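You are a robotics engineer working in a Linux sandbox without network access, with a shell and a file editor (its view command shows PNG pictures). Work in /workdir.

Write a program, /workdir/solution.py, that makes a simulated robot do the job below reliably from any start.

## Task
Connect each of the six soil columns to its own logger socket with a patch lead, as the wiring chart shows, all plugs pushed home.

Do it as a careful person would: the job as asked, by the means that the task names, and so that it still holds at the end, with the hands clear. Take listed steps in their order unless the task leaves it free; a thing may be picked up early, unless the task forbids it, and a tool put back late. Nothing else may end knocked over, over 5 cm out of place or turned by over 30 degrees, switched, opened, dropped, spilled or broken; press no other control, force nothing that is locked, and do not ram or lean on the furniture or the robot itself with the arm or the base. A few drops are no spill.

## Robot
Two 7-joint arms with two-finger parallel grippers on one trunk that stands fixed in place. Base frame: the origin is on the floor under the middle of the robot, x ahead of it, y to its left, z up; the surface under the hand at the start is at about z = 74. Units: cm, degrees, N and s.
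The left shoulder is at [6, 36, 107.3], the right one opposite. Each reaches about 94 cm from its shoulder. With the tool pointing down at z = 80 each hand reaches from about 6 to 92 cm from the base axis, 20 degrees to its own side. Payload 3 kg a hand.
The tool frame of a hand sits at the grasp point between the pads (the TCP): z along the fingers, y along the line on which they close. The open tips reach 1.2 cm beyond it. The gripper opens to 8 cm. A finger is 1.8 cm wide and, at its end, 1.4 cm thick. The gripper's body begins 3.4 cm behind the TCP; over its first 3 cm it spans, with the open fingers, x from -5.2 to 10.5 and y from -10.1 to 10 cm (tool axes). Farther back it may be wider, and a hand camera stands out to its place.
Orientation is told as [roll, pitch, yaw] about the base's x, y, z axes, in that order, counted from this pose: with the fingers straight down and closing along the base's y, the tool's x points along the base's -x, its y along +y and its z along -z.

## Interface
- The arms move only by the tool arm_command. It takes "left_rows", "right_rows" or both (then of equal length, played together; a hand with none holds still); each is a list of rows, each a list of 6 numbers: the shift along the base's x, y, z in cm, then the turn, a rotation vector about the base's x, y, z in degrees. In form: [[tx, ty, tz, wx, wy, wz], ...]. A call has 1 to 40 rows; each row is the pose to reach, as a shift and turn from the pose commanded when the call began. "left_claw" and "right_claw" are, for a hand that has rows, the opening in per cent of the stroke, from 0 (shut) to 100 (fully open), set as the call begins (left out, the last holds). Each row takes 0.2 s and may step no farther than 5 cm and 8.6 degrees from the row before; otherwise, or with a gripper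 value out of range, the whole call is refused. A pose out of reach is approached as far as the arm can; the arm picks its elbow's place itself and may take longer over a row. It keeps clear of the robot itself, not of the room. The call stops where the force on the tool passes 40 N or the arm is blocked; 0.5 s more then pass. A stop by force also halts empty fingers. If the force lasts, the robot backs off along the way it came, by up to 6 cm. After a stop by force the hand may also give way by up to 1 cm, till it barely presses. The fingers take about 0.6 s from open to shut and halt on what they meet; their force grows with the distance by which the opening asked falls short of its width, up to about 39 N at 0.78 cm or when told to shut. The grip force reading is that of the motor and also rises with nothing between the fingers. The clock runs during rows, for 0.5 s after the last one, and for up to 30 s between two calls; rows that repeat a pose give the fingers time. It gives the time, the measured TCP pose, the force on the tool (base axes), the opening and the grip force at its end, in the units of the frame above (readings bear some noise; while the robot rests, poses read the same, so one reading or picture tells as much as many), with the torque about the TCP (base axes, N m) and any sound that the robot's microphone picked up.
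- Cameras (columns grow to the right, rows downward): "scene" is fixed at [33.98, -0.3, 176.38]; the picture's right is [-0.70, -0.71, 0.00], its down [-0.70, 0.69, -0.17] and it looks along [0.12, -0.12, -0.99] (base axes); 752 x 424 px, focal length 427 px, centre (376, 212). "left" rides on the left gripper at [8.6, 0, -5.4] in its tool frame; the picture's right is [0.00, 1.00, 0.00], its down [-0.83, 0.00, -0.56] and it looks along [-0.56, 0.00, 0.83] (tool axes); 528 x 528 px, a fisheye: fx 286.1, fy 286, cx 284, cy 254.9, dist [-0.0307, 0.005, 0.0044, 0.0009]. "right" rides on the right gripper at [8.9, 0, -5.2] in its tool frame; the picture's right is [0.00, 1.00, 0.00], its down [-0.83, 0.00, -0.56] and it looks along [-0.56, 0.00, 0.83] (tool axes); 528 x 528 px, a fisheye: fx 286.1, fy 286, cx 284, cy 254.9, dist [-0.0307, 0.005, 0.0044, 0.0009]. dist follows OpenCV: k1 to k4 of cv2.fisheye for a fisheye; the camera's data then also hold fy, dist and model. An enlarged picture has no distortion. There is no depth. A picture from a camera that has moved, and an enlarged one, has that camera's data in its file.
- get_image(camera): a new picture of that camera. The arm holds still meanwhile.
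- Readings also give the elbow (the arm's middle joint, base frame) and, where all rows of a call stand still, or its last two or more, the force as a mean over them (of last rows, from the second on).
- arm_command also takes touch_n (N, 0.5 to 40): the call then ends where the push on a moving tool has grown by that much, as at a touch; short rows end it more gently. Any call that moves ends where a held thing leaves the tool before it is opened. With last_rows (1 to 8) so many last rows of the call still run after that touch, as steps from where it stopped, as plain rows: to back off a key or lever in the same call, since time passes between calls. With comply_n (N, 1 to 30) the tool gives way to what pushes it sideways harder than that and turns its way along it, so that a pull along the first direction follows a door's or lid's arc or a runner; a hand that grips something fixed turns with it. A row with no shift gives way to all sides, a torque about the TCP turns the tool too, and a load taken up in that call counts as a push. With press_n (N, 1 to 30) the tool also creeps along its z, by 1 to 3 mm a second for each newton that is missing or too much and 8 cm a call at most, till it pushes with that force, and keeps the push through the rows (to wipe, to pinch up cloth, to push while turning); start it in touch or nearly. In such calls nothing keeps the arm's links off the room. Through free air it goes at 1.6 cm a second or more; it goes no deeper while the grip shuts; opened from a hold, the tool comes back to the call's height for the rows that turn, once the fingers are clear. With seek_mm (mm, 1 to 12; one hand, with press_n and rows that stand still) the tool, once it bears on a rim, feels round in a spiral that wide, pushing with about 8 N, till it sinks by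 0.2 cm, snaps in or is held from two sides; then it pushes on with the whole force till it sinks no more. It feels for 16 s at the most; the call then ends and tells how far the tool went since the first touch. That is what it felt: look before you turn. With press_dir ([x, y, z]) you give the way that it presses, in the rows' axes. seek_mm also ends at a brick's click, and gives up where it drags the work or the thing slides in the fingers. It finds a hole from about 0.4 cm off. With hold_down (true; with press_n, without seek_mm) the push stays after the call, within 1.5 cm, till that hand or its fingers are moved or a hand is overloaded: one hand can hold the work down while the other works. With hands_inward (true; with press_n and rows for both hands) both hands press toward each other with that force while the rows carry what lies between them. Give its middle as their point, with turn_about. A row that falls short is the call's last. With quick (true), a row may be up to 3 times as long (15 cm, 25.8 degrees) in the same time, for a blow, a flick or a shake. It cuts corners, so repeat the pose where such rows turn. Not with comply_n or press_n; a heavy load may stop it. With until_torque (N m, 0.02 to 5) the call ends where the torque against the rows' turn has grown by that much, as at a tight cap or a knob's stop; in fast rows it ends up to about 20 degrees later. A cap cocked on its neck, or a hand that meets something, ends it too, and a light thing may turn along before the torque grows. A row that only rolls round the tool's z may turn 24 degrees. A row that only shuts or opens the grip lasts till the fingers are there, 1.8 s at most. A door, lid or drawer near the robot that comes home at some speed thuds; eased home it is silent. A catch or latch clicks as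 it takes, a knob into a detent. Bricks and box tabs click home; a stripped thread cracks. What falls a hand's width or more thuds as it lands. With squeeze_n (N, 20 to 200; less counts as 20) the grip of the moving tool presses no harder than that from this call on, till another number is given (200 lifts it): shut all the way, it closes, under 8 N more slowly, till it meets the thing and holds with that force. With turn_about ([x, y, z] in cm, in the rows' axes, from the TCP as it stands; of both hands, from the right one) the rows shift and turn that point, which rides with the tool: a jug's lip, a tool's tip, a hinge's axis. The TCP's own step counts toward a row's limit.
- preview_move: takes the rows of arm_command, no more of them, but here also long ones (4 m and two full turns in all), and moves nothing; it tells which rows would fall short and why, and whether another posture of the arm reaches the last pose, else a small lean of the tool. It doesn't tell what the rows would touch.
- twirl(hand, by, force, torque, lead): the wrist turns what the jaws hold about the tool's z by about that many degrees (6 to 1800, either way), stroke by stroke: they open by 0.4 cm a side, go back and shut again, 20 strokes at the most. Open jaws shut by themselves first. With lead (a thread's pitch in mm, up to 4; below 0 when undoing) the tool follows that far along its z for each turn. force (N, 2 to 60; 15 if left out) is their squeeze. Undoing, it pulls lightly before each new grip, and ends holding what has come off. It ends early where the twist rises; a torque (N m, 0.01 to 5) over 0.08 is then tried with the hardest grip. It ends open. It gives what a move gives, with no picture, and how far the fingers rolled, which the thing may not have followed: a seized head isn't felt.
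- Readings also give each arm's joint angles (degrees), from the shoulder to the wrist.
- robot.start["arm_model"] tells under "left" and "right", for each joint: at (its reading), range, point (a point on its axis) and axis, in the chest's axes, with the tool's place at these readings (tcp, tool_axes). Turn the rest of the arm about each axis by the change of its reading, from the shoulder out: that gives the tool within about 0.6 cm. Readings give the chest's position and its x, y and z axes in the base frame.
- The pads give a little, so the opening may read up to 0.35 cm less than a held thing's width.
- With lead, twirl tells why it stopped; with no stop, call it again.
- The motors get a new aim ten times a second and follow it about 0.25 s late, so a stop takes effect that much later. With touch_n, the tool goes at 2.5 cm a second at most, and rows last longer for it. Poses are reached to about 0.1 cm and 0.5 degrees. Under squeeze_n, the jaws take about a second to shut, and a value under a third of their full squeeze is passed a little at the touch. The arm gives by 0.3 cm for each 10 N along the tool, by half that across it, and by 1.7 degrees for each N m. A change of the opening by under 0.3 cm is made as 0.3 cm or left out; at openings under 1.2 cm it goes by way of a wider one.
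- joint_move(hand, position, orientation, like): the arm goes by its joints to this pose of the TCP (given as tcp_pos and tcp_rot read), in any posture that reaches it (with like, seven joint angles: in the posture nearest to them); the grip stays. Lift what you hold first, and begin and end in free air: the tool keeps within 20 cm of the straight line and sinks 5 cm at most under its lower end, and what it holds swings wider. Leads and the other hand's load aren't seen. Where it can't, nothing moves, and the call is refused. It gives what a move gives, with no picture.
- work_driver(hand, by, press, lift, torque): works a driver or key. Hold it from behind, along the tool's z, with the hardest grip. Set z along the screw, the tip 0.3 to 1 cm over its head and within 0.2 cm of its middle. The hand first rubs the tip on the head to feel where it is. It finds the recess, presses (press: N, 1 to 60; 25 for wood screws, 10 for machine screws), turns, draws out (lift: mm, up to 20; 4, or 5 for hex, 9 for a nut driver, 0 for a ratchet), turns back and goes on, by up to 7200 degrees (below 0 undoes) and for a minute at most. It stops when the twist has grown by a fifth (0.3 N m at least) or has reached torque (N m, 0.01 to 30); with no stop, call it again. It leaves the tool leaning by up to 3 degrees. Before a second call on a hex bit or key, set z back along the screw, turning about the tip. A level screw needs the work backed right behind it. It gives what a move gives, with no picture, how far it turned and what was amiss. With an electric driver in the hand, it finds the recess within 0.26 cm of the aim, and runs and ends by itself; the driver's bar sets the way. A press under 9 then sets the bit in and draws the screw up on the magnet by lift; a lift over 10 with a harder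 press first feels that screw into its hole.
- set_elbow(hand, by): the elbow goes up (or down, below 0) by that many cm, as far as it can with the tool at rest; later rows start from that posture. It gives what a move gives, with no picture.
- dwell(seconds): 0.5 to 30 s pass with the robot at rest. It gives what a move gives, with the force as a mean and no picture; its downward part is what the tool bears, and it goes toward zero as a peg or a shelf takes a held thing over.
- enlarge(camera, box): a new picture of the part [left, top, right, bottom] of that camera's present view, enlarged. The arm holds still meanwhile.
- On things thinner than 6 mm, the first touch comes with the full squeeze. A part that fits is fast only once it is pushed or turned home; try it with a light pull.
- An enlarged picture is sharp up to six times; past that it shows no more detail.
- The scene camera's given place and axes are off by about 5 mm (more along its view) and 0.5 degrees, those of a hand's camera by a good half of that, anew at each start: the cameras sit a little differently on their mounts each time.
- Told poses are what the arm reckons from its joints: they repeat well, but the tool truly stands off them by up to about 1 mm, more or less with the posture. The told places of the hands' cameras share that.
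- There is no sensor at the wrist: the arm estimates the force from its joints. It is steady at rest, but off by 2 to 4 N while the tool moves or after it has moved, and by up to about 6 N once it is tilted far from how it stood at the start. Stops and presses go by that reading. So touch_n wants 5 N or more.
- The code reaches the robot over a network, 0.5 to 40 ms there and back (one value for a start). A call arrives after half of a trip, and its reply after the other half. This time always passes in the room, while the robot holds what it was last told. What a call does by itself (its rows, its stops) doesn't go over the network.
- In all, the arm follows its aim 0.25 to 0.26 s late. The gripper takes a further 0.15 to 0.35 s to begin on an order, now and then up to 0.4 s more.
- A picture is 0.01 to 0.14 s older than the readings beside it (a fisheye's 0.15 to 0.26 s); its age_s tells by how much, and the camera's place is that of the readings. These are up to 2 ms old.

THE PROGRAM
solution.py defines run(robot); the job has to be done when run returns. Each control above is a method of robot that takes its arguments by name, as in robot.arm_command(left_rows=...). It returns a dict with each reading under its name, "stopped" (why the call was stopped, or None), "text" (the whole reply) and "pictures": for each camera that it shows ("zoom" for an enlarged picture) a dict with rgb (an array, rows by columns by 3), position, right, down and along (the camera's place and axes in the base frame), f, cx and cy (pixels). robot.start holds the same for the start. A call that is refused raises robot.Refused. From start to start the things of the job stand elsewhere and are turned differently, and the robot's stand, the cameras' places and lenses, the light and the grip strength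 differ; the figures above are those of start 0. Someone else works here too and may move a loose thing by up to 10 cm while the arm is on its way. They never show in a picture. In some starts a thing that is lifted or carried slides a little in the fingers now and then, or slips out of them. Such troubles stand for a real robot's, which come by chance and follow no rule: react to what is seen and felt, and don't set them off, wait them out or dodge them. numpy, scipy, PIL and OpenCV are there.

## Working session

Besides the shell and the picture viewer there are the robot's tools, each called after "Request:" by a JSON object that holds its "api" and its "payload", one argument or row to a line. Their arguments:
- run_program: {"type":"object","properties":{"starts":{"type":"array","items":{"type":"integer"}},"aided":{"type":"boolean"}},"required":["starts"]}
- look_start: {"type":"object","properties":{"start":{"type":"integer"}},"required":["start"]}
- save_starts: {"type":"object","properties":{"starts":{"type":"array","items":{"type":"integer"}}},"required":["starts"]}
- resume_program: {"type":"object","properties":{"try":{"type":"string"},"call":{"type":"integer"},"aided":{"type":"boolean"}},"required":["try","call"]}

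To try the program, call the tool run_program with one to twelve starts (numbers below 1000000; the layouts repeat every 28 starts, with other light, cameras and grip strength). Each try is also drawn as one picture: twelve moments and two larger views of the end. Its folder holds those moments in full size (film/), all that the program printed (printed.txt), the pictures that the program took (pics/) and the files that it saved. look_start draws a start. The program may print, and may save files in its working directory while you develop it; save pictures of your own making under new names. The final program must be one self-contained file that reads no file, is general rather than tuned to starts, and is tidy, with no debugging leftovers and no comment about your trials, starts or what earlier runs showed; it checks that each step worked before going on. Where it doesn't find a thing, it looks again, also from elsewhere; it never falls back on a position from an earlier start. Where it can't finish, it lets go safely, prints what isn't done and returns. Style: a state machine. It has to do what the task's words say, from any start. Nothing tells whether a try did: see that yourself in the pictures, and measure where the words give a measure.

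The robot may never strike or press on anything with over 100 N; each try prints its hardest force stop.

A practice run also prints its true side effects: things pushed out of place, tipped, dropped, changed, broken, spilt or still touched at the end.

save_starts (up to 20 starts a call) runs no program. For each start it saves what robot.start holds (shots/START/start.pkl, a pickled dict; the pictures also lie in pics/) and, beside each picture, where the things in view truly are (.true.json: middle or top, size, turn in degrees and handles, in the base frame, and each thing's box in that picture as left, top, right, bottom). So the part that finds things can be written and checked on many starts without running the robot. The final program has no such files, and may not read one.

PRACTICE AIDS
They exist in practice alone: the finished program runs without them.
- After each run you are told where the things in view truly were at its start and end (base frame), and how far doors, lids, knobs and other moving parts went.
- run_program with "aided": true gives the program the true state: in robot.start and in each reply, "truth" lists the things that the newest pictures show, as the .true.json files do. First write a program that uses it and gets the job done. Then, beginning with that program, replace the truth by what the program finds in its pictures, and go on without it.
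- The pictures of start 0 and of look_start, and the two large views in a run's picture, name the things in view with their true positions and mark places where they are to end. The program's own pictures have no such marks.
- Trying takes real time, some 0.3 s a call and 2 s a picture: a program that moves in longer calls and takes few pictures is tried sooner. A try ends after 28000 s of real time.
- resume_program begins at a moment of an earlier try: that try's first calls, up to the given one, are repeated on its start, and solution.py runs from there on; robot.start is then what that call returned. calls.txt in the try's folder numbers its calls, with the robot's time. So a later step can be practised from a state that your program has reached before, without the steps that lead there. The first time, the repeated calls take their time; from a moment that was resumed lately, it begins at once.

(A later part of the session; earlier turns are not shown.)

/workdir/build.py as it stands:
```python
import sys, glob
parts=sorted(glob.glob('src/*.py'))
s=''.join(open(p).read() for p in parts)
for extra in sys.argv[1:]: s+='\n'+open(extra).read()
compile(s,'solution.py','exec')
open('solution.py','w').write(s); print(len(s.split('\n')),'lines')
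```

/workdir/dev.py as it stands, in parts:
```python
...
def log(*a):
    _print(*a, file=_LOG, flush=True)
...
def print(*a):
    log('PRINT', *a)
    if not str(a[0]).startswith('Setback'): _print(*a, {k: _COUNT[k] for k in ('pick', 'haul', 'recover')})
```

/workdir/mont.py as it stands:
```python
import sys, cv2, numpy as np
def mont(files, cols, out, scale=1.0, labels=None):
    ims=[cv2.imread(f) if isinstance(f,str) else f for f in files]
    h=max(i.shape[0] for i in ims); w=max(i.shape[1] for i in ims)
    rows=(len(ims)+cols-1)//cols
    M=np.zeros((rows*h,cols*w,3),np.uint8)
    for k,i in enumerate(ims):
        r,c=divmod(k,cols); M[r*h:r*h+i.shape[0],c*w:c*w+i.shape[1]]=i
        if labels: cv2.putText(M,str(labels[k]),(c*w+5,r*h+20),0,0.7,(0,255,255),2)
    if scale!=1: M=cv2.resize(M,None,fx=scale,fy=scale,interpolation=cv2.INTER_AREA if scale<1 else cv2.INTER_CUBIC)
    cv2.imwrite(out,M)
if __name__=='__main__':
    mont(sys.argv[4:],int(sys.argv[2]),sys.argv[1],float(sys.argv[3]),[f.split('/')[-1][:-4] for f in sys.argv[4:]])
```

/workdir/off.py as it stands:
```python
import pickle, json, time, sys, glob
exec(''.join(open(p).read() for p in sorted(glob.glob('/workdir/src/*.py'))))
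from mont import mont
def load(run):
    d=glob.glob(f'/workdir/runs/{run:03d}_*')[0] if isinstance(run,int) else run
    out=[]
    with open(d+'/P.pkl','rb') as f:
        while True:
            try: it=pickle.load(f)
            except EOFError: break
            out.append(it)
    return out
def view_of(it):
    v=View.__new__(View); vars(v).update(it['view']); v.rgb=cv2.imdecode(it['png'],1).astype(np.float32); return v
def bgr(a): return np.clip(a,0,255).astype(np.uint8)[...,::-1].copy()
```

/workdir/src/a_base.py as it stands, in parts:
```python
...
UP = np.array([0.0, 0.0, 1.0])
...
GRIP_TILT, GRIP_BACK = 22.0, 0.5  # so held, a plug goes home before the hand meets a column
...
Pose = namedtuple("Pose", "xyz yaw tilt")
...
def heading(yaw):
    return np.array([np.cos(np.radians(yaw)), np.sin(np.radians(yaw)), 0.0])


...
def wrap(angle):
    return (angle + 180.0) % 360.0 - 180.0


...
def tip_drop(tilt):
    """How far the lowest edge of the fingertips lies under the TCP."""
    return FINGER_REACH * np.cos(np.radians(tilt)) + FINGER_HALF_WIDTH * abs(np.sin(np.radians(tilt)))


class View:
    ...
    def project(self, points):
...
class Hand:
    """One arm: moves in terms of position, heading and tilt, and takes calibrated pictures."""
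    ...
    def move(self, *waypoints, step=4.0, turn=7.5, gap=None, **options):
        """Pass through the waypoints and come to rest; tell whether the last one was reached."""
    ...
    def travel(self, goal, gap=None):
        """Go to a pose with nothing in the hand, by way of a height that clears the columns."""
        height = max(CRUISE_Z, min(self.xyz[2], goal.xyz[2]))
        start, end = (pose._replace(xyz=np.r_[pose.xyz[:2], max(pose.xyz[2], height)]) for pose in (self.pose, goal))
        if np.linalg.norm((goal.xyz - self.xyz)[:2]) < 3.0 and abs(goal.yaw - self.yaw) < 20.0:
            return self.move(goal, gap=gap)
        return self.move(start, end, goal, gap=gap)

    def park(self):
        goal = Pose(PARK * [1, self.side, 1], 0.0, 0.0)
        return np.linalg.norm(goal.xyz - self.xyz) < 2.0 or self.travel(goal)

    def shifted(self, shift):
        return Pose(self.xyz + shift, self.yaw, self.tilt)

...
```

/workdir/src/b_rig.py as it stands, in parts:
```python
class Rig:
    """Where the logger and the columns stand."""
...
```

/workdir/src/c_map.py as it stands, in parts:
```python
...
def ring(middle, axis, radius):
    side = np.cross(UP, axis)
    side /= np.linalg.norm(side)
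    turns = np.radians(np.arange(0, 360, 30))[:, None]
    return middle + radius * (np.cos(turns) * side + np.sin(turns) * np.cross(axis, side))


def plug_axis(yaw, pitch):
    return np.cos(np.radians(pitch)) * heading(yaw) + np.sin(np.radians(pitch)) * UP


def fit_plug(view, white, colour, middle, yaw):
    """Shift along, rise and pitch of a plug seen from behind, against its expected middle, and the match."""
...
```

```bash
cd /workdir; grep -v "^#" runs/012_start0/log.txt | cut -c1-170 | head -90
```

```text
== calibrate None socket None plug None
   measure_mount ([-0.23, -0.06, 0.15], 0.85)
   measure_mount ([-0.65, -0.23, -0.38], 0.71)
== find_rig None socket None plug None
== measure_rig None socket None plug None
== read_chart None socket None plug None
   match_soils ((2, 0, 4, 1, 5, 3), 0.08, 0.16)
   match_soils ((2, 0, 4, 1, 5, 3), 0.07, 0.12)
== plan_wiring None socket None plug None
== survey orange socket 10 plug None
   loose_plugs (([58.99, -27.11, 74.6], 117.00, 0.63), ([62.58, -25.3, 74.6], 115.00, 0.61))
   is_covered False
   is_covered False
== haul orange socket 10 plug ([-4.4, -13.2, 0.6], 115.00, 0.61)
   loose_plugs (([58.99, -27.11, 74.6], 117.00, 0.63), ([62.58, -25.3, 74.6], 115.00, 0.61))
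   choose_cable_grip (([65.07, -50.95, 75.43], 13.41, 18), 26.54)
   choose_laying (-5.39, [42.46, -16.16, 104.54], [42.53, -42.7, 76.2])
== survey orange socket 10 plug ([-4.4, -13.2, 0.6], 115.00, 0.61)
   loose_plugs (([46.26, -16.45, 74.6], 88.00, 0.84), ([39.16, -18.06, 74.6], 97.00, 0.69))
   is_covered False
   is_covered False
== pick orange socket 10 plug ([-20.7, -4.3, 0.6], 88.00, 0.84)
   loose_plugs (([46.21, -15.75, 74.6], 87.00, 0.69))
== carry orange socket 10 plug ([-20.7, -4.3, 0.6], 88.00, 0.84)
== insert orange socket 10 plug ([-20.7, -4.3, 0.6], 88.00, 0.84)
   fit_plug ([-0.26, 0.13, -2.92], 0.64)
   push_home True
== release orange socket 10 plug ([-20.7, -4.3, 0.6], 88.00, 0.84)
!! SETBACK the right hand did not get to [ 65.7 -38.5  86.5]
PRINT Setback: the right hand did not get to [ 65.7 -38.5  86.5]
== recover orange socket 10 plug ([-20.7, -4.3, 0.6], 88.00, 0.84)
== survey orange socket 10 plug ([-20.7, -4.3, 0.6], 88.00, 0.84)
   loose_plugs (([39.06, -18.47, 74.6], 95.00, 0.66))
   loose_plugs (([39.06, -18.37, 74.6], 97.00, 0.61))
   loose_plugs (([39.06, -18.57, 74.6], 94.00, 0.53))
   is_covered False
== pick orange socket 10 plug ([-27.9, -6.3, 0.6], 95.00, 0.66)
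   loose_plugs (([38.96, -17.97, 74.6], 94.00, 0.75))
== carry orange socket 10 plug ([-27.9, -6.3, 0.6], 95.00, 0.66)
== insert orange socket 10 plug ([-27.9, -6.3, 0.6], 95.00, 0.66)
   fit_plug ([-0.36, 0.64, 19.0], 0.58)
!! SETBACK the orange plug has turned in the fingers
PRINT Setback: the orange plug has turned in the fingers
== recover orange socket 10 plug ([-27.9, -6.3, 0.6], 95.00, 0.66)
== survey orange socket 10 plug ([-27.9, -6.3, 0.6], 95.00, 0.66)
   loose_plugs (([60.21, -34.61, 74.6], 11.00, 0.54))
   loose_plugs (([60.41, -34.71, 74.6], 9.00, 0.63))
   loose_plugs (([60.11, -34.61, 74.6], 13.00, 0.64))
   is_covered False
== haul orange socket 10 plug ([-6.8, -22.5, 0.6], 11.00, 0.54)
   loose_plugs (([60.21, -34.61, 74.6], 11.00, 0.54))
   choose_cable_grip (([56.1, -35.53, 75.21], 6.24, 0), 4.16)
   choose_laying (2.56, [56.01, -34.42, 82.16], [51.99, -35.51, 76.2])
== survey orange socket 10 plug ([-6.8, -22.5, 0.6], 11.00, 0.54)
   loose_plugs (([57.8, -33.21, 74.6], 14.00, 0.70))
   loose_plugs (([57.9, -33.11, 74.6], 18.00, 0.69))
   loose_plugs (([57.7, -33.21, 74.6], 14.00, 0.59))
   is_covered False
== pick orange socket 10 plug ([-9.2, -21.1, 0.6], 14.00, 0.70)
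   loose_plugs (([57.9, -33.06, 74.6], 17.00, 0.78))
== carry orange socket 10 plug ([-9.2, -21.1, 0.6], 14.00, 0.70)
== insert orange socket 10 plug ([-9.2, -21.1, 0.6], 14.00, 0.70)
!! SETBACK the right hand did not get to [ 61.5 -38.6  79.6]
PRINT Setback: the right hand did not get to [ 61.5 -38.6  79.6]
== recover orange socket 10 plug ([-9.2, -21.1, 0.6], 14.00, 0.70)
== survey orange socket 10 plug ([-9.2, -21.1, 0.6], 14.00, 0.70)
   loose_plugs (([59.81, -34.81, 74.6], 6.00, 0.65))
   loose_plugs (([59.91, -34.71, 74.6], 10.00, 0.66))
   loose_plugs (([59.71, -34.81, 74.6], 3.00, 0.57))
   is_covered False
== pick orange socket 10 plug ([-7.2, -22.7, 0.6], 6.00, 0.65)
   loose_plugs (([59.86, -34.66, 74.6], 9.00, 0.77))
== carry orange socket 10 plug ([-7.2, -22.7, 0.6], 6.00, 0.65)
== insert orange socket 10 plug ([-7.2, -22.7, 0.6], 6.00, 0.65)
!! SETBACK the right hand did not get to [ 61.5 -38.6  79.6]
PRINT Setback: the right hand did not get to [ 61.5 -38.6  79.6]
== recover orange socket 10 plug ([-7.2, -22.7, 0.6], 6.00, 0.65)
== survey orange socket 10 plug ([-7.2, -22.7, 0.6], 6.00, 0.65)
   loose_plugs (([53.82, -37.93, 74.6], -24.00, 0.81))
   loose_plugs (([53.92, -37.62, 74.6], -25.00, 0.78))
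   loose_plugs (([53.72, -38.53, 74.6], -32.00, 0.63))
   is_covered False
== haul orange socket 10 plug ([-13.2, -25.8, 0.6], -24.00, 0.81)
   loose_plugs (([53.82, -37.93, 74.6], -24.00, 0.81))
   choose_cable_grip (([42.91, -33.65, 75.21], -1.97, 0), 11.58)
   choose_laying (6.55, [54.51, -36.12, 89.58], [43.32, -33.16, 76.2])
== survey orange socket 10 plug ([-13.2, -25.8, 0.6], -24.00, 0.81)
   loose_plugs (([54.51, -35.52, 74.6], -13.00, 0.75))
   loose_plugs (([54.51, -35.42, 74.6], -9.00, 0.67))
   loose_plugs (([54.61, -35.62, 74.6], -17.00, 0.58))
```

```bash
cd /workdir && grep -n "" runs/012_start0/log.txt | sed -n '/== haul/,/== survey orange socket 10 plug (\[-20.7/p' | head -48 | sed -e 's/np.float64//g' | cut -c1-260; grep SETBACK runs/012_start0/log.txt | sed -e 's/\[.*//; s/[0-9.]* cm/N cm/' | sort | uniq -c | sort -rn | head -20
```

```text
42:== haul orange socket 10 plug ([-4.4, -13.2, 0.6], 115.00, 0.61)
43:   loose_plugs (([58.99, -27.11, 74.6], 117.00, 0.63), ([62.58, -25.3, 74.6], 115.00, 0.61))
44:   choose_cable_grip (([65.07, -50.95, 75.43], 13.41, 18), 26.54)
45:   choose_laying (-5.39, [42.46, -16.16, 104.54], [42.53, -42.7, 76.2])
46:#29 t48 r haul n13  gap>2.3 -> [ 65.1  -50.96  83.42] y13.1 t18.3 F [-0.5 -0.8  0.6] gap 2.29  
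47:#30 pic r close_map<haul
48:#31 t50 r grasp<haul n4   -> [ 65.15 -51.08  78.41] y13.7 t17.8 F [ 1.9 -0.5  0.6] gap 2.29  
49:#32 t52 r grasp<haul n8 {'touch_n': 7.0}  -> [ 65.11 -51.17  75.45] y13.2 t17.9 F [-0.8 -1.6  0.7] gap 2.29  
50:#33 t54 r set_gap<grasp<haul n6  gap>0.0 -> [ 65.12 -51.17  75.45] y13.2 t17.9 F [-0.9 -1.5  0.7] gap 0.25  
51:#34 t78 r haul n17 {'touch_n': 10.0}  -> [ 42.38 -16.17 104.5 ] y7.9 t-0.0 F [ 1.2 -1.4  0.3] gap 0.25  
52:#35 t94 r haul n12 {'touch_n': 10.0}  -> [ 42.53 -42.7   76.22] y8.0 t-0.0 F [1.4 0.6 0.9] gap 0.25  
53:#36 t96 r set_gap<let_go<haul n6  gap>2.3 -> [ 42.53 -42.7   76.22] y8.5 t-0.0 F [1.1 0.5 0.5] gap 2.26  
54:#37 t98 r let_go<haul n6   -> [ 42.56 -42.7   84.22] y8.0 t0.4 F [ 0.4 -0.9  0.2] gap 2.26  
55:== survey orange socket 10 plug ([-4.4, -13.2, 0.6], 115.00, 0.61)
56:#38 t101 r view_from<overview<survey n13   -> [ 52.99 -16.16  99.99] y0.4 t-15.5 F [ 0.   0.7 -0.6] gap 2.26  
57:#39 pic r view_from<overview<survey
58:   loose_plugs (([46.26, -16.45, 74.6], 88.00, 0.84), ([39.16, -18.06, 74.6], 97.00, 0.69))
59:   is_covered False
60:   is_covered False
61:== pick orange socket 10 plug ([-20.7, -4.3, 0.6], 88.00, 0.84)
62:#40 t106 r pick n19  gap>2.3 -> [ 46.26 -16.43  82.59] y88.1 t22.1 F [1.8 0.4 0.1] gap 2.26  
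63:#41 pic r close_map<pick
64:   loose_plugs (([46.21, -15.75, 74.6], 87.00, 0.69))
65:#42 t108 r grasp<pick n4   -> [ 46.15 -16.24  78.6 ] y86.8 t22.1 F [ 0.4 -1.3  0.3] gap 2.26  
66:#43 t110 r grasp<pick n9 {'touch_n': 7.0}  -> [ 46.16 -16.26  75.57] y86.8 t22.1 F [ 0.6 -0.6  0.2] gap 2.26  
67:#44 t112 r set_gap<grasp<pick n6  gap>0.0 -> [ 46.16 -16.26  75.57] y86.8 t22.1 F [ 0.8 -0.7  0.4] gap 1.12  
68:== carry orange socket 10 plug ([-20.7, -4.3, 0.6], 88.00, 0.84)
69:#45 t128 r carry n19 {'touch_n': 10.0}  -> [ 60.04 -38.6   83.5 ] y0.6 t21.9 F [-0.6 -0.3  0.3] gap 1.12  
70:== insert orange socket 10 plug ([-20.7, -4.3, 0.6], 88.00, 0.84)
71:#46 t130 r insert n5 {'touch_n': 10.0}  -> [ 61.53 -38.58  79.62] y-0.1 t22.0 F [-0.2 -0.2  0.8] gap 1.12  
72:#47 pic r insert
73:   fit_plug ([-0.26, 0.13, -2.92], 0.64)
74:#48 t132 r insert n4 {'touch_n': 10.0}  -> [ 63.41 -38.63  79.59] y0.4 t22.0 F [-0.5 -0.2  0.7] gap 1.12  
75:#49 t141 r push_home<insert n5 {'press_n': 29.0, 'press_dir': [0.9999963386746872, 0.0027060371801546856, 0.0], 'seek_mm': 6}  -> [ 65.27 -38.53  79.54] y0.2 t21.5 F [-1.1 -0.5 -1.4] gap 1.12 stopped in row 5 (right hand): it sank and bears again, or is hel
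76:#50 t145 r push_home<insert n16   -> [ 65.74 -38.54  79.46] y0.1 t20.9 F [-25.9  -0.2   4.5] gap 1.12  
77:   push_home True
78:== release orange socket 10 plug ([-20.7, -4.3, 0.6], 88.00, 0.84)
79:#51 t148 r set_gap<release n6  gap>2.3 -> [ 65.73 -38.54  79.47] y0.0 t21.0 F [-1.2 -0.5  1.4] gap 2.33  
80:#52 t149 r release n6   -> [ 66.6  -38.48  86.52] y0.3 t21.3 F [ 0.4 -0.4  0.5] gap 2.33  
81:!! SETBACK the right hand did not get to [ 65.7 -38.5  86.5]
82:PRINT Setback: the right hand did not get to [ 65.7 -38.5  86.5]
83:== recover orange socket 10 plug ([-20.7, -4.3, 0.6], 88.00, 0.84)
84:== survey orange socket 10 plug ([-20.7, -4.3, 0.6], 88.00, 0.84)
126:== haul orange socket 10 plug ([-6.8, -22.5, 0.6], 11.00, 0.54)
127:   loose_plugs (([60.21, -34.61, 74.6], 11.00, 0.54))
128:   choose_cable_grip (([56.1, -35.53, 75.21], 6.24, 0), 4.16)
129:   choose_laying (2.56, [56.01, -34.42, 82.16], [51.99, -35.51, 76.2])
130:#77 t215 r haul n15  gap>2.3 -> [ 56.05 -35.51  83.25] y6.2 t0.2 F [0.4 0.4 0.9] gap 2.33  
     26 !! SETBACK the right hand did not get out of the way
     11 !! SETBACK the yellow cable is out of the right hand's reach
      8 !! SETBACK the orange cable is out of the right hand's reach
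      8 !! SETBACK the blue cable is out of the right hand's reach
      6 !! SETBACK the right hand did not get to 
      6 !! SETBACK the red cable is out of the right hand's reach
      4 !! SETBACK the left hand did not get to 
      3 !! SETBACK the purple cable is no longer where it was seen
      3 !! SETBACK the fingers met something on the way down
      2 !! SETBACK the red plug is out of the right hand's reach
      2 !! SETBACK the green plug is out of the right hand's reach
      2 !! SETBACK the fingers closed to N cm, not on the blue cable alone
      1 !! SETBACK there is no place to take the green cable
      1 !! SETBACK the yellow plug does not go in
      1 !! SETBACK the red cable is out of the left hand's reach
      1 !! SETBACK the orange plug has turned in the fingers
      1 !! SETBACK the fingers closed to N cm, not on the yellow cable alone
      1 !! SETBACK the blue cable is no longer where it was seen
```

```bash
cd /workdir && grep "push_home<" runs/012_start0/log.txt | sed -e "s/{'press_n[^}]*}//; s/stopped in row . (.* hand)//" | cut -c1-230; echo; grep -B1 -E "out of the way|reach$" runs/012_start0/log.txt | grep "^#" | cut -c1-230 | awk 'NR%5==1' | head -14
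```

```text
#49 t141 r push_home<insert n5   -> [ 65.27 -38.53  79.54] y0.2 t21.5 F [-1.1 -0.5 -1.4] gap 1.12 : it sank and bears again, or is held from two sides; the com ['the right tool went since the first touch: [0.34, 0.0, -0.05]']
#50 t145 r push_home<insert n16   -> [ 65.74 -38.54  79.46] y0.1 t20.9 F [-25.9  -0.2   4.5] gap 1.12  
#177 t503 l push_home<insert n5   -> [65.53 14.48 79.57] y-0.5 t20.2 F [-4.1 -1.1 -0.5] gap 1.08 : it sank and bears again, or is held from two sides; the comm ['the left tool went since the first touch: [0.61, -0.02, 0.04]', 'hea
#229 t641 r push_home<insert n5   -> [ 65.7  -47.01  79.56] y-0.4 t20.5 F [-3.1 -0.7  0.8] gap 1.08 : it sank and bears again, or is held from two sides; the com ['the right tool went since the first touch: [0.64, 0.01, 0.04]', 'h
#247 t683 r push_home<insert n5   -> [ 65.37 -13.86  79.58] y0.5 t15.6 F [-2.5 -0.1 -0.1] gap 1.08 : it sank and bears again, or is held from two sides; the com ['the right tool went since the first touch: [0.55, 0.0, 0.0]']
#248 t687 r push_home<insert n16   -> [ 65.83 -13.86  79.53] y0.4 t15.0 F [-28.7  -4.9   5.2] gap 1.08  ['heard: snap']
#345 t894 l push_home<insert n5   -> [65.59 23.03 79.5 ] y0.0 t20.6 F [-1.6  0.1 -3.7] gap 1.12 : it sank and bears again, or is held from two sides; the comm ['the left tool went since the first touch: [0.89, 0.01, 0.05]', 'heard
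#470 t1229 r push_home<insert n5   -> [ 63.38 -30.25  79.53] y0.2 t17.3 F [-0.7  0.2  1.1] gap 1.08  ['right hand out of reach, approached as far as the arm can: row 1, 2, 3, 4, 5 (row 1: joint 1, 6 at its end (1 is at the shoulde
#474 t1245 r push_home<insert n5   -> [ 63.39 -30.28  79.48] y-0.2 t17.2 F [ 0.1 -0.3  0.9] gap 1.08  ['right hand out of reach, approached as far as the arm can: row 1, 2, 3, 4, 5 (row 1: joint 1, 6 at its end (1 is at the should
#478 t1261 r push_home<insert n5   -> [ 63.34 -30.21  79.56] y0.4 t17.4 F [-1.2  0.3  0.1] gap 1.08  ['right hand out of reach, approached as far as the arm can: row 1, 2, 3, 4, 5 (row 1: joint 1, 6 at its end (1 is at the shoulde
#525 t1363 r push_home<insert n5   -> [ 65.67 -30.    79.41] y-0.1 t27.3 F [-3.1 -0.5  0.6] gap 1.12 : it sank and bears again, or is held from two sides; the com ['the right tool went since the first touch: [0.58, 0.01, 0.0]']
#526 t1367 r push_home<insert n16   -> [ 65.68 -30.    79.43] y-0.1 t26.7 F [-5.1 -0.7  0.2] gap 1.12 stopped in row 16 (right hand): the force on the tool passed its limit at 41 N (the readin 

#353 t911 r pick n18  gap>2.3 -> [48.85 -8.   93.83] y-60.4 t14.2 F [-0.2  0.1  0.5] gap 2.29  ['right hand out of reach, approached as far as the arm can: row 11 (row 11: joint 1, 7 at its end (1 is at the shoulder); short by 0.5
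#544 t1382 r haul n11  gap>2.3 -> [ 62.7  -30.69  92.02] y3.8 t21.8 F [ 0.6 -0.5  1.1] gap 2.33  ['right hand out of reach, approached as far as the arm can: row 2 (row 2: joint 1, 6 at its end (1 is at the shoulder); short by 0.5
#592 t1422 r haul n11  gap>2.3 -> [ 57.77 -32.09  92.18] y18.5 t17.7 F [ 0.6 -0.7 -0.1] gap 2.29  ['right hand out of reach, approached as far as the arm can: row 2 (row 2: joint 5, 6 at its end (1 is at the shoulder); short by 2.
#617 t1438 r park<use<view_from n11   -> [ 54.33 -32.07  95.42] y14.1 t18.5 F [-0.2  0.1 -0.4] gap 2.29  ['right hand out of reach, approached as far as the arm can: row 2 (row 2: joint 5, 6 at its end (1 is at the shoulder); shor
#650 t1459 r haul n12  gap>2.3 -> [ 54.77 -28.58  95.17] y16.2 t18.7 F [-1.1 -0.3 -0.5] gap 2.29  ['right hand out of reach, approached as far as the arm can: row 2 (row 2: joint 5, 6 at its end (1 is at the shoulder); short by 1.
#675 t1475 r park<use<view_from n11   -> [ 53.05 -28.59  97.42] y13.2 t20.2 F [-1.1  0.1  1. ] gap 2.29  ['right hand out of reach, approached as far as the arm can: row 2 (row 2: joint 5, 6 at its end (1 is at the shoulder); shor
#692 t1492 r haul n13  gap>2.3 -> [ 54.04 -13.19  93.46] y50.3 t21.9 F [ 0.5 -1.4 -0.2] gap 2.29  ['right hand out of reach, approached as far as the arm can: row 2 (row 2: joint 1, 6 at its end (1 is at the shoulder); short by 0.
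#723 t1515 r haul n10  gap>2.3 -> [ 54.49 -24.24  92.46] y26.3 t16.6 F [-0.2  0.5  0.3] gap 2.29  ['right hand out of reach, approached as far as the arm can: row 2 (row 2: joint 1, 5, 6 at its end (1 is at the shoulder); short by
#756 t1540 r park<use<view_from n12   -> [ 52.49 -28.94  93.15] y22.8 t15.9 F [0.6 0.4 0. ] gap 2.29  ['right hand out of reach, approached as far as the arm can: row 2 (row 2: joint 5, 6 at its end (1 is at the shoulder); short b
#781 t1560 r park<use<view_from n11   -> [ 51.51 -28.64  95.05] y19.5 t17.0 F [-0.5  0.2  0.6] gap 2.29  ['right hand out of reach, approached as far as the arm can: row 2 (row 2: joint 5, 6 at its end (1 is at the shoulder); shor
#812 t1582 r park<use<view_from n13   -> [ 54.46 -23.49  94.81] y30.0 t19.4 F [ 0.  -0.2 -0.5] gap 2.29  ['right hand out of reach, approached as far as the arm can: row 2 (row 2: joint 5, 6 at its end (1 is at the shoulder); shor
#821 t1590 r park<use<view_from n12   -> [ 52.68 -25.87  96.85] y26.5 t20.0 F [-0.5  0.8  0.4] gap 2.29  ['right hand out of reach, approached as far as the arm can: row 2 (row 2: joint 5, 6 at its end (1 is at the shoulder); shor
#846 t1614 r haul n13  gap>2.3 -> [ 52.26 -25.11  97.71] y18.9 t20.4 F [-0.2 -0.4 -0.2] gap 2.29  ['right hand out of reach, approached as far as the arm can: row 2 (row 2: joint 5, 6 at its end (1 is at the shoulder); short by 2.
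```

View /workdir/runs/012_start0/film.png

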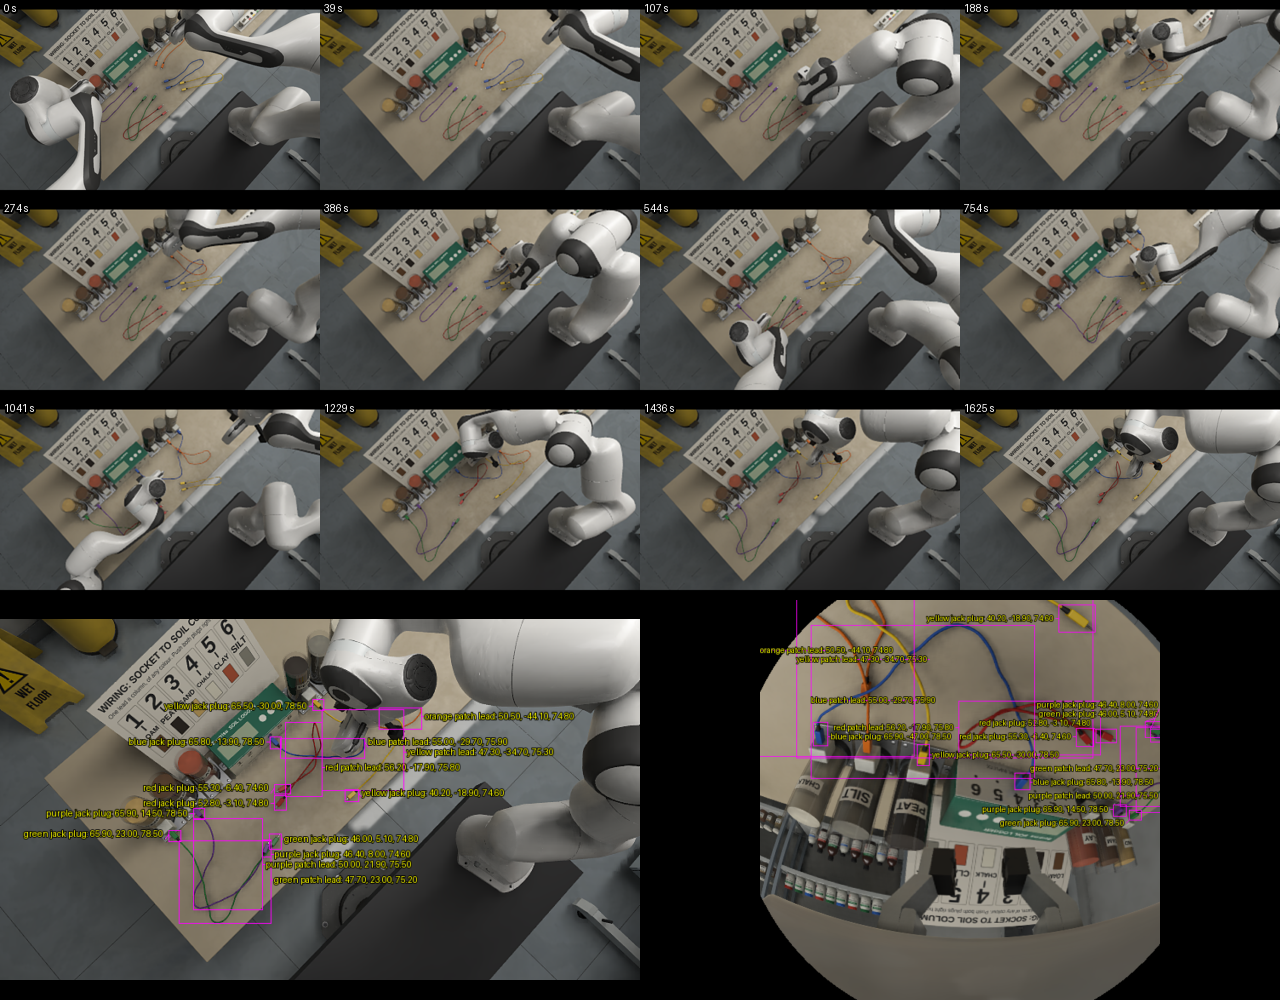

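```bash
cd /workdir && grep -E "fit_plug|push_home |shortfall|== insert" runs/012_start0/log.txt | cut -c1-60 | paste -sd' ' | sed 's/== insert/\n/g' | sed 's/  */ /g'; python3 - <<'E'
import pickle
s=pickle.load(open('shots/0/start.pkl','rb'))
m=s['arm_model']
for k in m:
    print(k, m[k] if not isinstance(m[k],dict) else '')
    if isinstance(m[k],dict):
        for a,b in m[k].items(): print('  ',a,b)
E
cat > t14.py <<'E'
from off import *
P=load(sys.argv[1] if not sys.argv[1].isdigit() else int(sys.argv[1])); ims=[];L=[]
for p in P:
    if p['tag'].startswith('insert'):
        v=view_of(p); n=p['note']; white=n['white'][p['hand']]; rig=Rig(*n['rig'])
        mid=p['xyz']+GRIP_BACK*rig.inward-(tip_drop(GRIP_TILT)+0.25-0.6)*UP
        best,sc=fit_plug(v,white,n['colour'],mid,p['yaw'])
        im=bgr(v.rgb*1.4); c=mid+best[0]*heading(p['yaw'])+best[1]*UP; ax=plug_axis(p['yaw'],best[2]); sd=heading(p['yaw']+90); tp=np.cross(ax,sd)
        for a in (-1.3,1.3):
            q=v.project(np.array([c+a*ax+0.6*(b*sd+d*tp) for b,d in((-1,-1),(-1,1),(1,1),(1,-1))])).astype(np.int32)
            cv2.polylines(im,[q],True,(0,255,255),1)
        for a,r in((-1.3,.42),(-2.3,.27)): cv2.polylines(im,[v.project(ring(c+a*ax,ax,r)).astype(np.int32)],True,(0,0,255),1)
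        ims.append(im[60:500,130:400].copy()); L.append(f"{p['n']} {best[0]:.1f} {best[1]:.2f} {best[2]:.0f} {sc:.2f}")
a,b=(int(sys.argv[2]),int(sys.argv[3])) if len(sys.argv)>2 else (0,14)
mont(ims[a:b],7,'v/a.png',0.8,L[a:b])
E
python3 t14.py 12
```

```text
 orange socket 10 plug ([-20.7, -4.3, 0.6], 88.00, fit_plug ([-0.26, 0.13, -2.92], 0.64) push_home True 
 orange socket 10 plug ([-27.9, -6.3, 0.6], 95.00, fit_plug ([-0.36, 0.64, 19.0], 0.58) 
 orange socket 10 plug ([-9.2, -21.1, 0.6], 14.00, 
 orange socket 10 plug ([-7.2, -22.7, 0.6], 6.00, 0 
 orange socket 10 plug ([-12.5, -23.4, 0.6], -13.00 
 purple socket 7 plug ([-17.0, -2.87, 0.6], -80.00, fit_plug ([-0.03, -0.02, 0.66], 0.57) push_home True #180 t510 l shortfall<inspect<release n8 -> [61.88 14.39 9 #181 pic l shortfall<inspect<release shortfall -0.30 
 blue socket 11 plug ([-16.3, -9.86, 0.6], 60.00, 0 fit_plug ([-0.11, 0.03, 0.59], 0.56) push_home True #232 t647 r shortfall<inspect<release n8 -> [ 62.1 -47.1 #233 pic r shortfall<inspect<release shortfall -0.35 
 blue socket 3 plug ([-19.5, -8.21, 0.6], 63.00, 0. fit_plug ([-0.06, -0.0, 4.64], 0.62) fit_plug ([-0.08, 0.06, -1.26], 0.66) push_home True 
 green socket 6 plug ([-14.3, 5.77, 0.6], -78.00, 0 fit_plug ([-0.01, 0.11, 1.23], 0.60) push_home True #348 t900 l shortfall<inspect<release n8 -> [61.86 22.89 9 #349 pic l shortfall<inspect<release shortfall -0.35 
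 yellow socket 9 plug ([-24.2, -16.45, 0.6], 46.00, fit_plug ([-0.2, 0.03, 6.67], 0.67) fit_plug ([-0.05, -0.0, 0.52], 0.68) push_home False fit_plug ([-0.04, -0.01, 0.54], 0.66) push_home False fit_plug ([-0.02, 0.02, -0.38], 0.65) push_home False 
 yellow socket 9 plug ([-11.4, -17.3, 0.6], 36.00, fit_plug ([-0.06, 0.12, -5.92], 0.64) fit_plug ([-0.61, 0.12, -0.2], 0.59) push_home True #529 t1372 r shortfall<inspect<release n9 -> [ 65.34 -29.9 #530 pic r shortfall<inspect<release shortfall 0.05
left 
   at [12.18, 10.51, 7.49, 107.21, -1.51, 62.46, 20.24]
   range [[-164.0, 164.0], [-99.0, 99.0], [-164.0, 164.0], [6.0, 174.0], [-164.0, 164.0], [-33.0, 179.0], [-209.0, 119.0]]
   point [[6.0, 36.0, 0.0], [6.0, 36.0, 0.0], [11.64, 34.78, 31.07], [19.27, 32.03, 29.58], [54.85, 19.13, 19.08], [54.85, 19.13, 19.08], [63.09, 16.09, 8.37]]
   axis [[0.0, 0.0, -1.0], [0.211, 0.9775, 0.0], [-0.1783, 0.0385, -0.9832], [0.3346, 0.9421, -0.0238], [-0.8311, 0.3069, 0.4637], [0.3462, 0.9382, -0.0004], [0.0015, -0.0001, 1.0]]
   slides [False, False, False, False, False, False, False]
   tcp [63.07, 16.09, -1.63]
   tool_axes [[-1.0, 0.0002, 0.0015], [0.0002, 1.0, 0.0001], [-0.0015, 0.0001, -1.0]]
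right 
   at [1.14, -12.99, -0.34, 130.47, -0.09, 62.52, 0.86]
   range [[-164.0, 164.0], [-99.0, 99.0], [-164.0, 164.0], [6.0, 174.0], [-164.0, 164.0], [-33.0, 179.0], [-209.0, 119.0]]
   point [[6.0, -36.0, 0.0], [6.0, -36.0, 0.0], [-1.1, -36.14, 30.79], [6.93, -36.03, 32.65], [44.81, -35.49, 22.25], [44.81, -35.49, 22.25], [53.61, -35.36, 11.55]]
   axis [[0.0, 0.0, 1.0], [-0.0198, 0.9998, 0.0], [-0.2248, -0.0045, 0.9744], [-0.014, 0.9999, 0.0013], [0.8871, 0.0131, -0.4613], [-0.0147, 0.9999, 0.0], [0.0002, 0.0, -1.0]]
   slides [False, False, False, False, False, False, False]
   tcp [53.61, -35.36, 1.55]
   tool_axes [[-1.0, 0.0002, -0.0002], [0.0002, 1.0, 0.0], [0.0002, 0.0, -1.0]]
```

View /workdir/v/a.png

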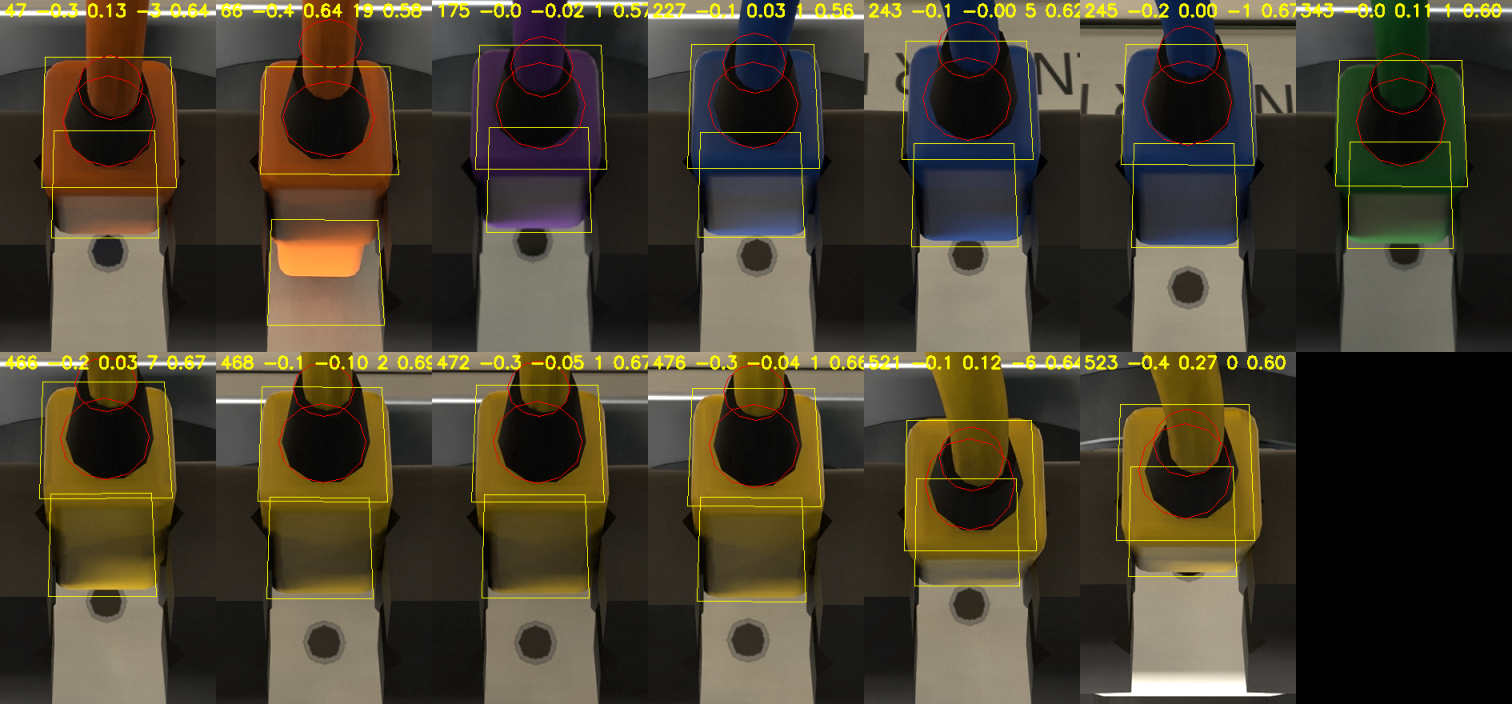

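```bash
cd /workdir && cat > e3.py <<'E'
def run(robot):
    h = Hand(robot, 'right'); L = Hand(robot, 'left'); L.park()
    last = {}
    old = Hand.read
    def read(self, reply):
        old(self, reply); last['j'] = np.round(reply[self.name + '_joint angles']).astype(int).tolist(); last['t'] = reply['t']
    Hand.read = read
    home = Pose(np.array([55.0, -22.0, 100.0]), 0.0, -15.0)
    h.travel(home); J = last['j']; log('R home', J)
    for x, y in ((42, -20), (42, -38), (55, -10), (48, 3), (62, -30)):
        for yaw in (-110, -80, -40, 40, 90, 140, 180, 220):
            ok1 = h.travel(Pose(np.array([x, y, 78.5]), yaw, 20.0)); j1 = last['j']
            ok2 = h.move(h.shifted(6 * UP), Pose(np.array([64.0, -22.0, 84.0]), 0, 20.0), Pose(np.array([70.0, -22.0, 80.0]), 0, 20.0)); j2 = last['j']
            ok3 = h.travel(home); j3 = last['j']
            t0 = last['t']; note = ''
            if not ok3 or np.abs(np.array(j3) - J).max() > 12:
                try:
                    o = robot.joint_move(hand='right', position=home.xyz.tolist(), orientation=[0.0, 15.0, 0.0], like=J)
                    h.read(o); h.yaw = wrap(h.yaw); note = f"reset {last['j']} {last['t'] - t0:.0f}s"
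                except robot.Refused as e:
                    note = 'REFUSED ' + str(e)[:200]
            log('R', x, y, yaw, int(ok1), j1, int(ok2), j2, int(ok3), j3, note)
E
python3 build.py dev.py e3.py
```

```text
1180 lines
```

Request:
{"api": "run_program", "payload": {
  "starts": [2]
}}

```text
start 2: the program ran to its end; ended at 633 s after 182 calls; force stops 0; side effects: none; picture: runs/013_start2/film.png
truly, at the start (base frame, cm): red patch lead middle [51.0, 27.0, 74.3]; red jack plug middle [49.6, 12.4, 74.6], turned 84.0 degrees; red jack plug middle [53.6, 12.5, 74.6], turned 77.0 degrees; yellow patch lead middle [46.4, -14.8, 74.1]; yellow jack plug middle [49.6, -0.4, 74.6], turned -107.0 degrees; yellow jack plug middle [53.4, -1.8, 74.6], turned -17.0 degrees; green patch lead middle [61.2, 30.1, 74.3]; green jack plug middle [60.0, 15.4, 74.6], turned 100.0 degrees; green jack plug middle [64.0, 15.6, 74.6], turned 136.0 degrees; blue patch lead middle [62.9, -13.5, 74.3]; blue jack plug middle [57.5, 0.3, 74.6], turned 94.0 degrees; blue jack plug middle [61.4, 1.2, 74.6], turned 106.0 degrees; purple patch lead middle [74.7, 20.8, 74.3]; purple jack plug middle [70.9, 7.5, 74.6], turned -23.0 degrees; purple jack plug middle [74.5, 5.7, 74.6], turned 81.0 degrees; orange patch lead middle [73.7, -20.2, 74.3]
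truly, at the end (base frame, cm): red patch lead middle [51.0, 27.0, 74.3]; red jack plug middle [49.6, 12.4, 74.6], turned 84.0 degrees; red jack plug middle [53.6, 12.5, 74.6], turned 77.0 degrees; yellow patch lead middle [46.4, -14.8, 74.1]; yellow jack plug middle [49.6, -0.4, 74.6], turned -107.0 degrees; yellow jack plug middle [53.4, -1.8, 74.6], turned -17.0 degrees; green patch lead middle [61.2, 30.1, 74.3]; green jack plug middle [60.0, 15.4, 74.6], turned 100.0 degrees; green jack plug middle [64.0, 15.6, 74.6], turned 136.0 degrees; blue patch lead middle [62.9, -13.5, 74.3]; blue jack plug middle [57.5, 0.3, 74.6], turned 94.0 degrees; blue jack plug middle [61.4, 1.2, 74.6], turned 106.0 degrees; purple patch lead middle [74.7, 20.8, 74.3]; purple jack plug middle [70.9, 7.5, 74.6], turned -23.0 degrees; purple jack plug middle [74.5, 5.7, 74.6], turned 81.0 degrees; orange patch lead middle [73.7, -20.2, 74.3]
```

```bash
cd /workdir; grep "^R" runs/013_start2/log.txt | sed 's/, /,/g' | cut -c1-200
```

```text
R home [10,6,4,120,4,69,13]
R 42 -20 -110 1 [-75,-51,115,142,52,48,105] 1 [-134,-45,150,111,52,15,-22] 1 [-102,-15,113,119,17,71,3] reset [8,6,7,120,3,69,13] 4s
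R 42 -20 -80 1 [-89,-30,127,151,19,21,103] 1 [-149,-40,164,115,23,8,-2] 1 [-113,-10,126,119,12,70,6] reset [7,6,8,119,3,69,13] 4s
R 42 -20 -40 1 [108,45,-56,151,77,17,23] 1 [57,51,-43,110,68,23,-30] 1 [88,26,-80,118,28,76,-6] reset [11,6,4,120,4,69,13] 3s
R 42 -20 40 1 [65,21,-30,148,120,13,-120] 1 [54,49,-39,110,64,20,-29] 1 [85,22,-76,118,24,74,-2] reset [11,6,3,119,4,69,13] 3s
R 42 -20 90 1 [33,16,-6,150,78,20,-139] 1 [47,45,-31,112,54,15,-23] 1 [77,14,-65,119,16,71,4] reset [12,6,3,120,4,69,13] 3s
R 42 -20 140 1 [23,17,-2,147,36,32,-152] 1 [44,43,-27,112,48,14,-20] 1 [71,11,-58,119,13,70,5] reset [10,6,5,119,3,69,13] 2s
R 42 -20 180 1 [21,18,2,143,11,38,-168] 1 [44,44,-28,112,48,13,-19] 1 [70,11,-57,119,13,70,6] reset [10,6,5,119,3,69,13] 3s
R 42 -20 220 1 [22,19,3,143,-10,39,-186] 1 [44,44,-28,112,48,14,-19] 1 [69,11,-56,119,13,70,6] reset [11,6,4,120,4,69,13] 2s
R 42 -38 -110 1 [-112,-27,125,156,17,20,108] 1 [-148,-40,163,115,26,9,-4] 1 [-113,-10,126,119,12,70,6] reset [9,6,6,119,3,69,13] 4s
R 42 -38 -80 1 [-120,-23,125,162,-22,4,110] 1 [-149,-40,164,115,24,8,-3] 1 [-114,-10,127,119,12,70,7] reset [10,6,5,119,4,69,13] 4s
R 42 -38 -40 1 [-89,46,70,158,-114,49,118] 0 [-101,38,85,161,-101,44,112] 1 [18,6,-4,119,4,69,13] 
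R 42 -38 40 1 [113,-31,-118,164,43,-17,-96] 1 [154,-47,-143,109,-73,26,63] 1 [120,-33,-97,118,-27,75,37] reset [14,6,0,120,4,69,13] 4s
R 42 -38 90 1 [22,15,-24,154,64,29,-153] 1 [49,46,-34,111,57,17,-25] 1 [80,15,-68,119,18,71,2] reset [12,6,3,119,4,69,13] 3s
R 42 -38 140 1 [15,16,-19,150,30,36,-171] 1 [46,44,-30,112,51,15,-21] 1 [75,13,-63,119,16,71,4] reset [11,6,4,119,4,69,13] 3s
R 42 -38 180 1 [14,16,-16,149,6,36,-187] 1 [45,44,-29,112,51,14,-21] 1 [74,12,-62,119,15,71,4] reset [13,6,2,120,4,69,13] 3s
R 42 -38 220 1 [16,15,-16,151,-17,32,-203] 1 [45,44,-29,112,51,15,-21] 1 [73,12,-60,119,14,70,5] reset [11,6,4,119,4,69,13] 3s
R 55 -10 -110 1 [86,61,-60,109,46,61,114] 1 [38,42,-22,113,39,11,-14] 1 [60,9,-47,119,10,70,8] reset [11,6,4,119,4,69,13] 2s
R 55 -10 -80 1 [72,42,-40,119,13,38,107] 1 [20,38,-7,116,-4,7,19] 1 [18,6,-3,119,4,69,13] 
R 55 -10 -40 1 [37,30,-8,126,-42,22,109] 1 [4,38,5,114,-36,10,42] 1 [-11,7,26,120,1,69,15] reset [5,6,10,120,3,69,13] 1s
R 55 -10 40 1 [17,31,10,136,4,-6,-18] 1 [25,39,-12,116,11,7,7] 1 [31,6,-17,119,6,69,11] reset [17,6,-2,119,4,69,13] 1s
R 55 -10 90 1 [6,31,21,128,29,16,-95] 1 [36,41,-21,114,34,10,-10] 1 [56,8,-42,119,9,70,9] reset [11,6,4,120,3,69,13] 2s
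R 55 -10 140 1 [7,34,17,118,12,39,-128] 1 [37,41,-21,114,36,10,-12] 1 [57,8,-44,119,10,70,8] reset [12,6,2,119,4,69,13] 2s
R 55 -10 180 1 [10,38,17,110,-2,52,-153] 1 [38,41,-22,114,37,10,-12] 1 [58,9,-45,119,10,70,8] reset [11,6,4,120,4,69,13] 2s
R 55 -10 220 1 [11,38,19,108,-19,56,-178] 1 [39,42,-23,113,39,11,-14] 1 [58,8,-44,119,10,70,8] reset [11,6,4,119,4,69,13] 2s
R 48 3 -110 1 [105,85,-77,100,69,86,119] 1 [77,78,-70,108,97,50,-35] 1 [90,60,-94,115,54,95,-24] reset [11,6,4,119,3,69,13] 4s
R 48 3 -80 1 [93,52,-48,111,29,49,111] 1 [27,39,-12,116,13,7,5] 1 [34,7,-20,119,6,70,11] reset [10,6,5,119,4,69,13] 2s
R 48 3 -40 1 [47,33,-1,119,-38,32,118] 1 [6,38,4,114,-33,9,40] 1 [-8,7,23,119,1,69,15] reset [10,6,5,119,3,69,13] 1s
R 48 3 40 1 [41,32,-2,131,-27,-4,26] 1 [15,38,-4,116,-14,8,26] 1 [9,6,6,119,4,69,13] 
R 48 3 90 1 [16,34,25,129,17,8,-70] 1 [34,40,-18,114,30,10,-7] 1 [49,7,-35,119,8,69,10] reset [15,6,-1,120,4,69,13] 2s
R 48 3 140 1 [16,36,23,118,11,34,-114] 1 [37,41,-21,114,36,10,-11] 1 [57,8,-44,119,9,70,9] reset [11,6,4,119,3,69,13] 2s
R 48 3 180 1 [18,40,23,108,-3,50,-140] 1 [38,41,-22,114,37,11,-12] 1 [58,8,-45,120,10,70,8] reset [10,6,5,119,3,69,13] 2s
R 48 3 220 1 [21,42,24,103,-17,59,-166] 1 [37,41,-21,114,37,11,-13] 1 [58,9,-45,119,10,70,8] reset [10,6,5,119,4,69,13] 2s
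R 62 -30 -110 1 [54,47,-44,114,21,44,109] 1 [21,38,-8,116,1,7,14] 1 [22,6,-8,120,5,69,12] 
R 62 -30 -80 1 [31,34,-21,122,-18,28,109] 1 [8,38,2,114,-28,9,37] 1 [-4,6,19,120,2,69,14] reset [5,6,10,120,3,69,14] 1s
R 62 -30 -40 1 [20,31,-15,128,-41,10,88] 1 [4,38,6,114,-35,10,42] 1 [-13,7,29,120,1,69,15] reset [5,6,10,120,3,69,14] 1s
R 62 -30 40 1 [-9,32,18,130,37,4,-72] 1 [33,40,-17,115,28,9,-6] 1 [50,8,-36,119,8,69,9] reset [11,6,4,120,3,69,13] 2s
R 62 -30 90 1 [-7,32,11,122,30,29,-114] 1 [37,41,-21,114,37,10,-12] 1 [56,8,-42,119,9,70,9] reset [11,6,4,119,4,69,13] 2s
R 62 -30 140 1 [-6,36,10,111,10,49,-145] 1 [38,41,-22,114,36,11,-11] 1 [57,8,-44,120,9,69,9] reset [11,6,3,119,4,69,13] 2s
R 62 -30 180 1 [-4,38,10,106,-5,56,-171] 1 [39,42,-22,113,39,11,-14] 1 [58,9,-44,119,10,70,8] reset [12,6,3,119,4,69,13] 2s
R 62 -30 220 1 [-2,37,11,109,-21,54,-196] 1 [39,42,-23,113,38,11,-12] 1 [58,8,-45,120,10,69,8] reset [11,6,4,120,4,69,13] 2s
```

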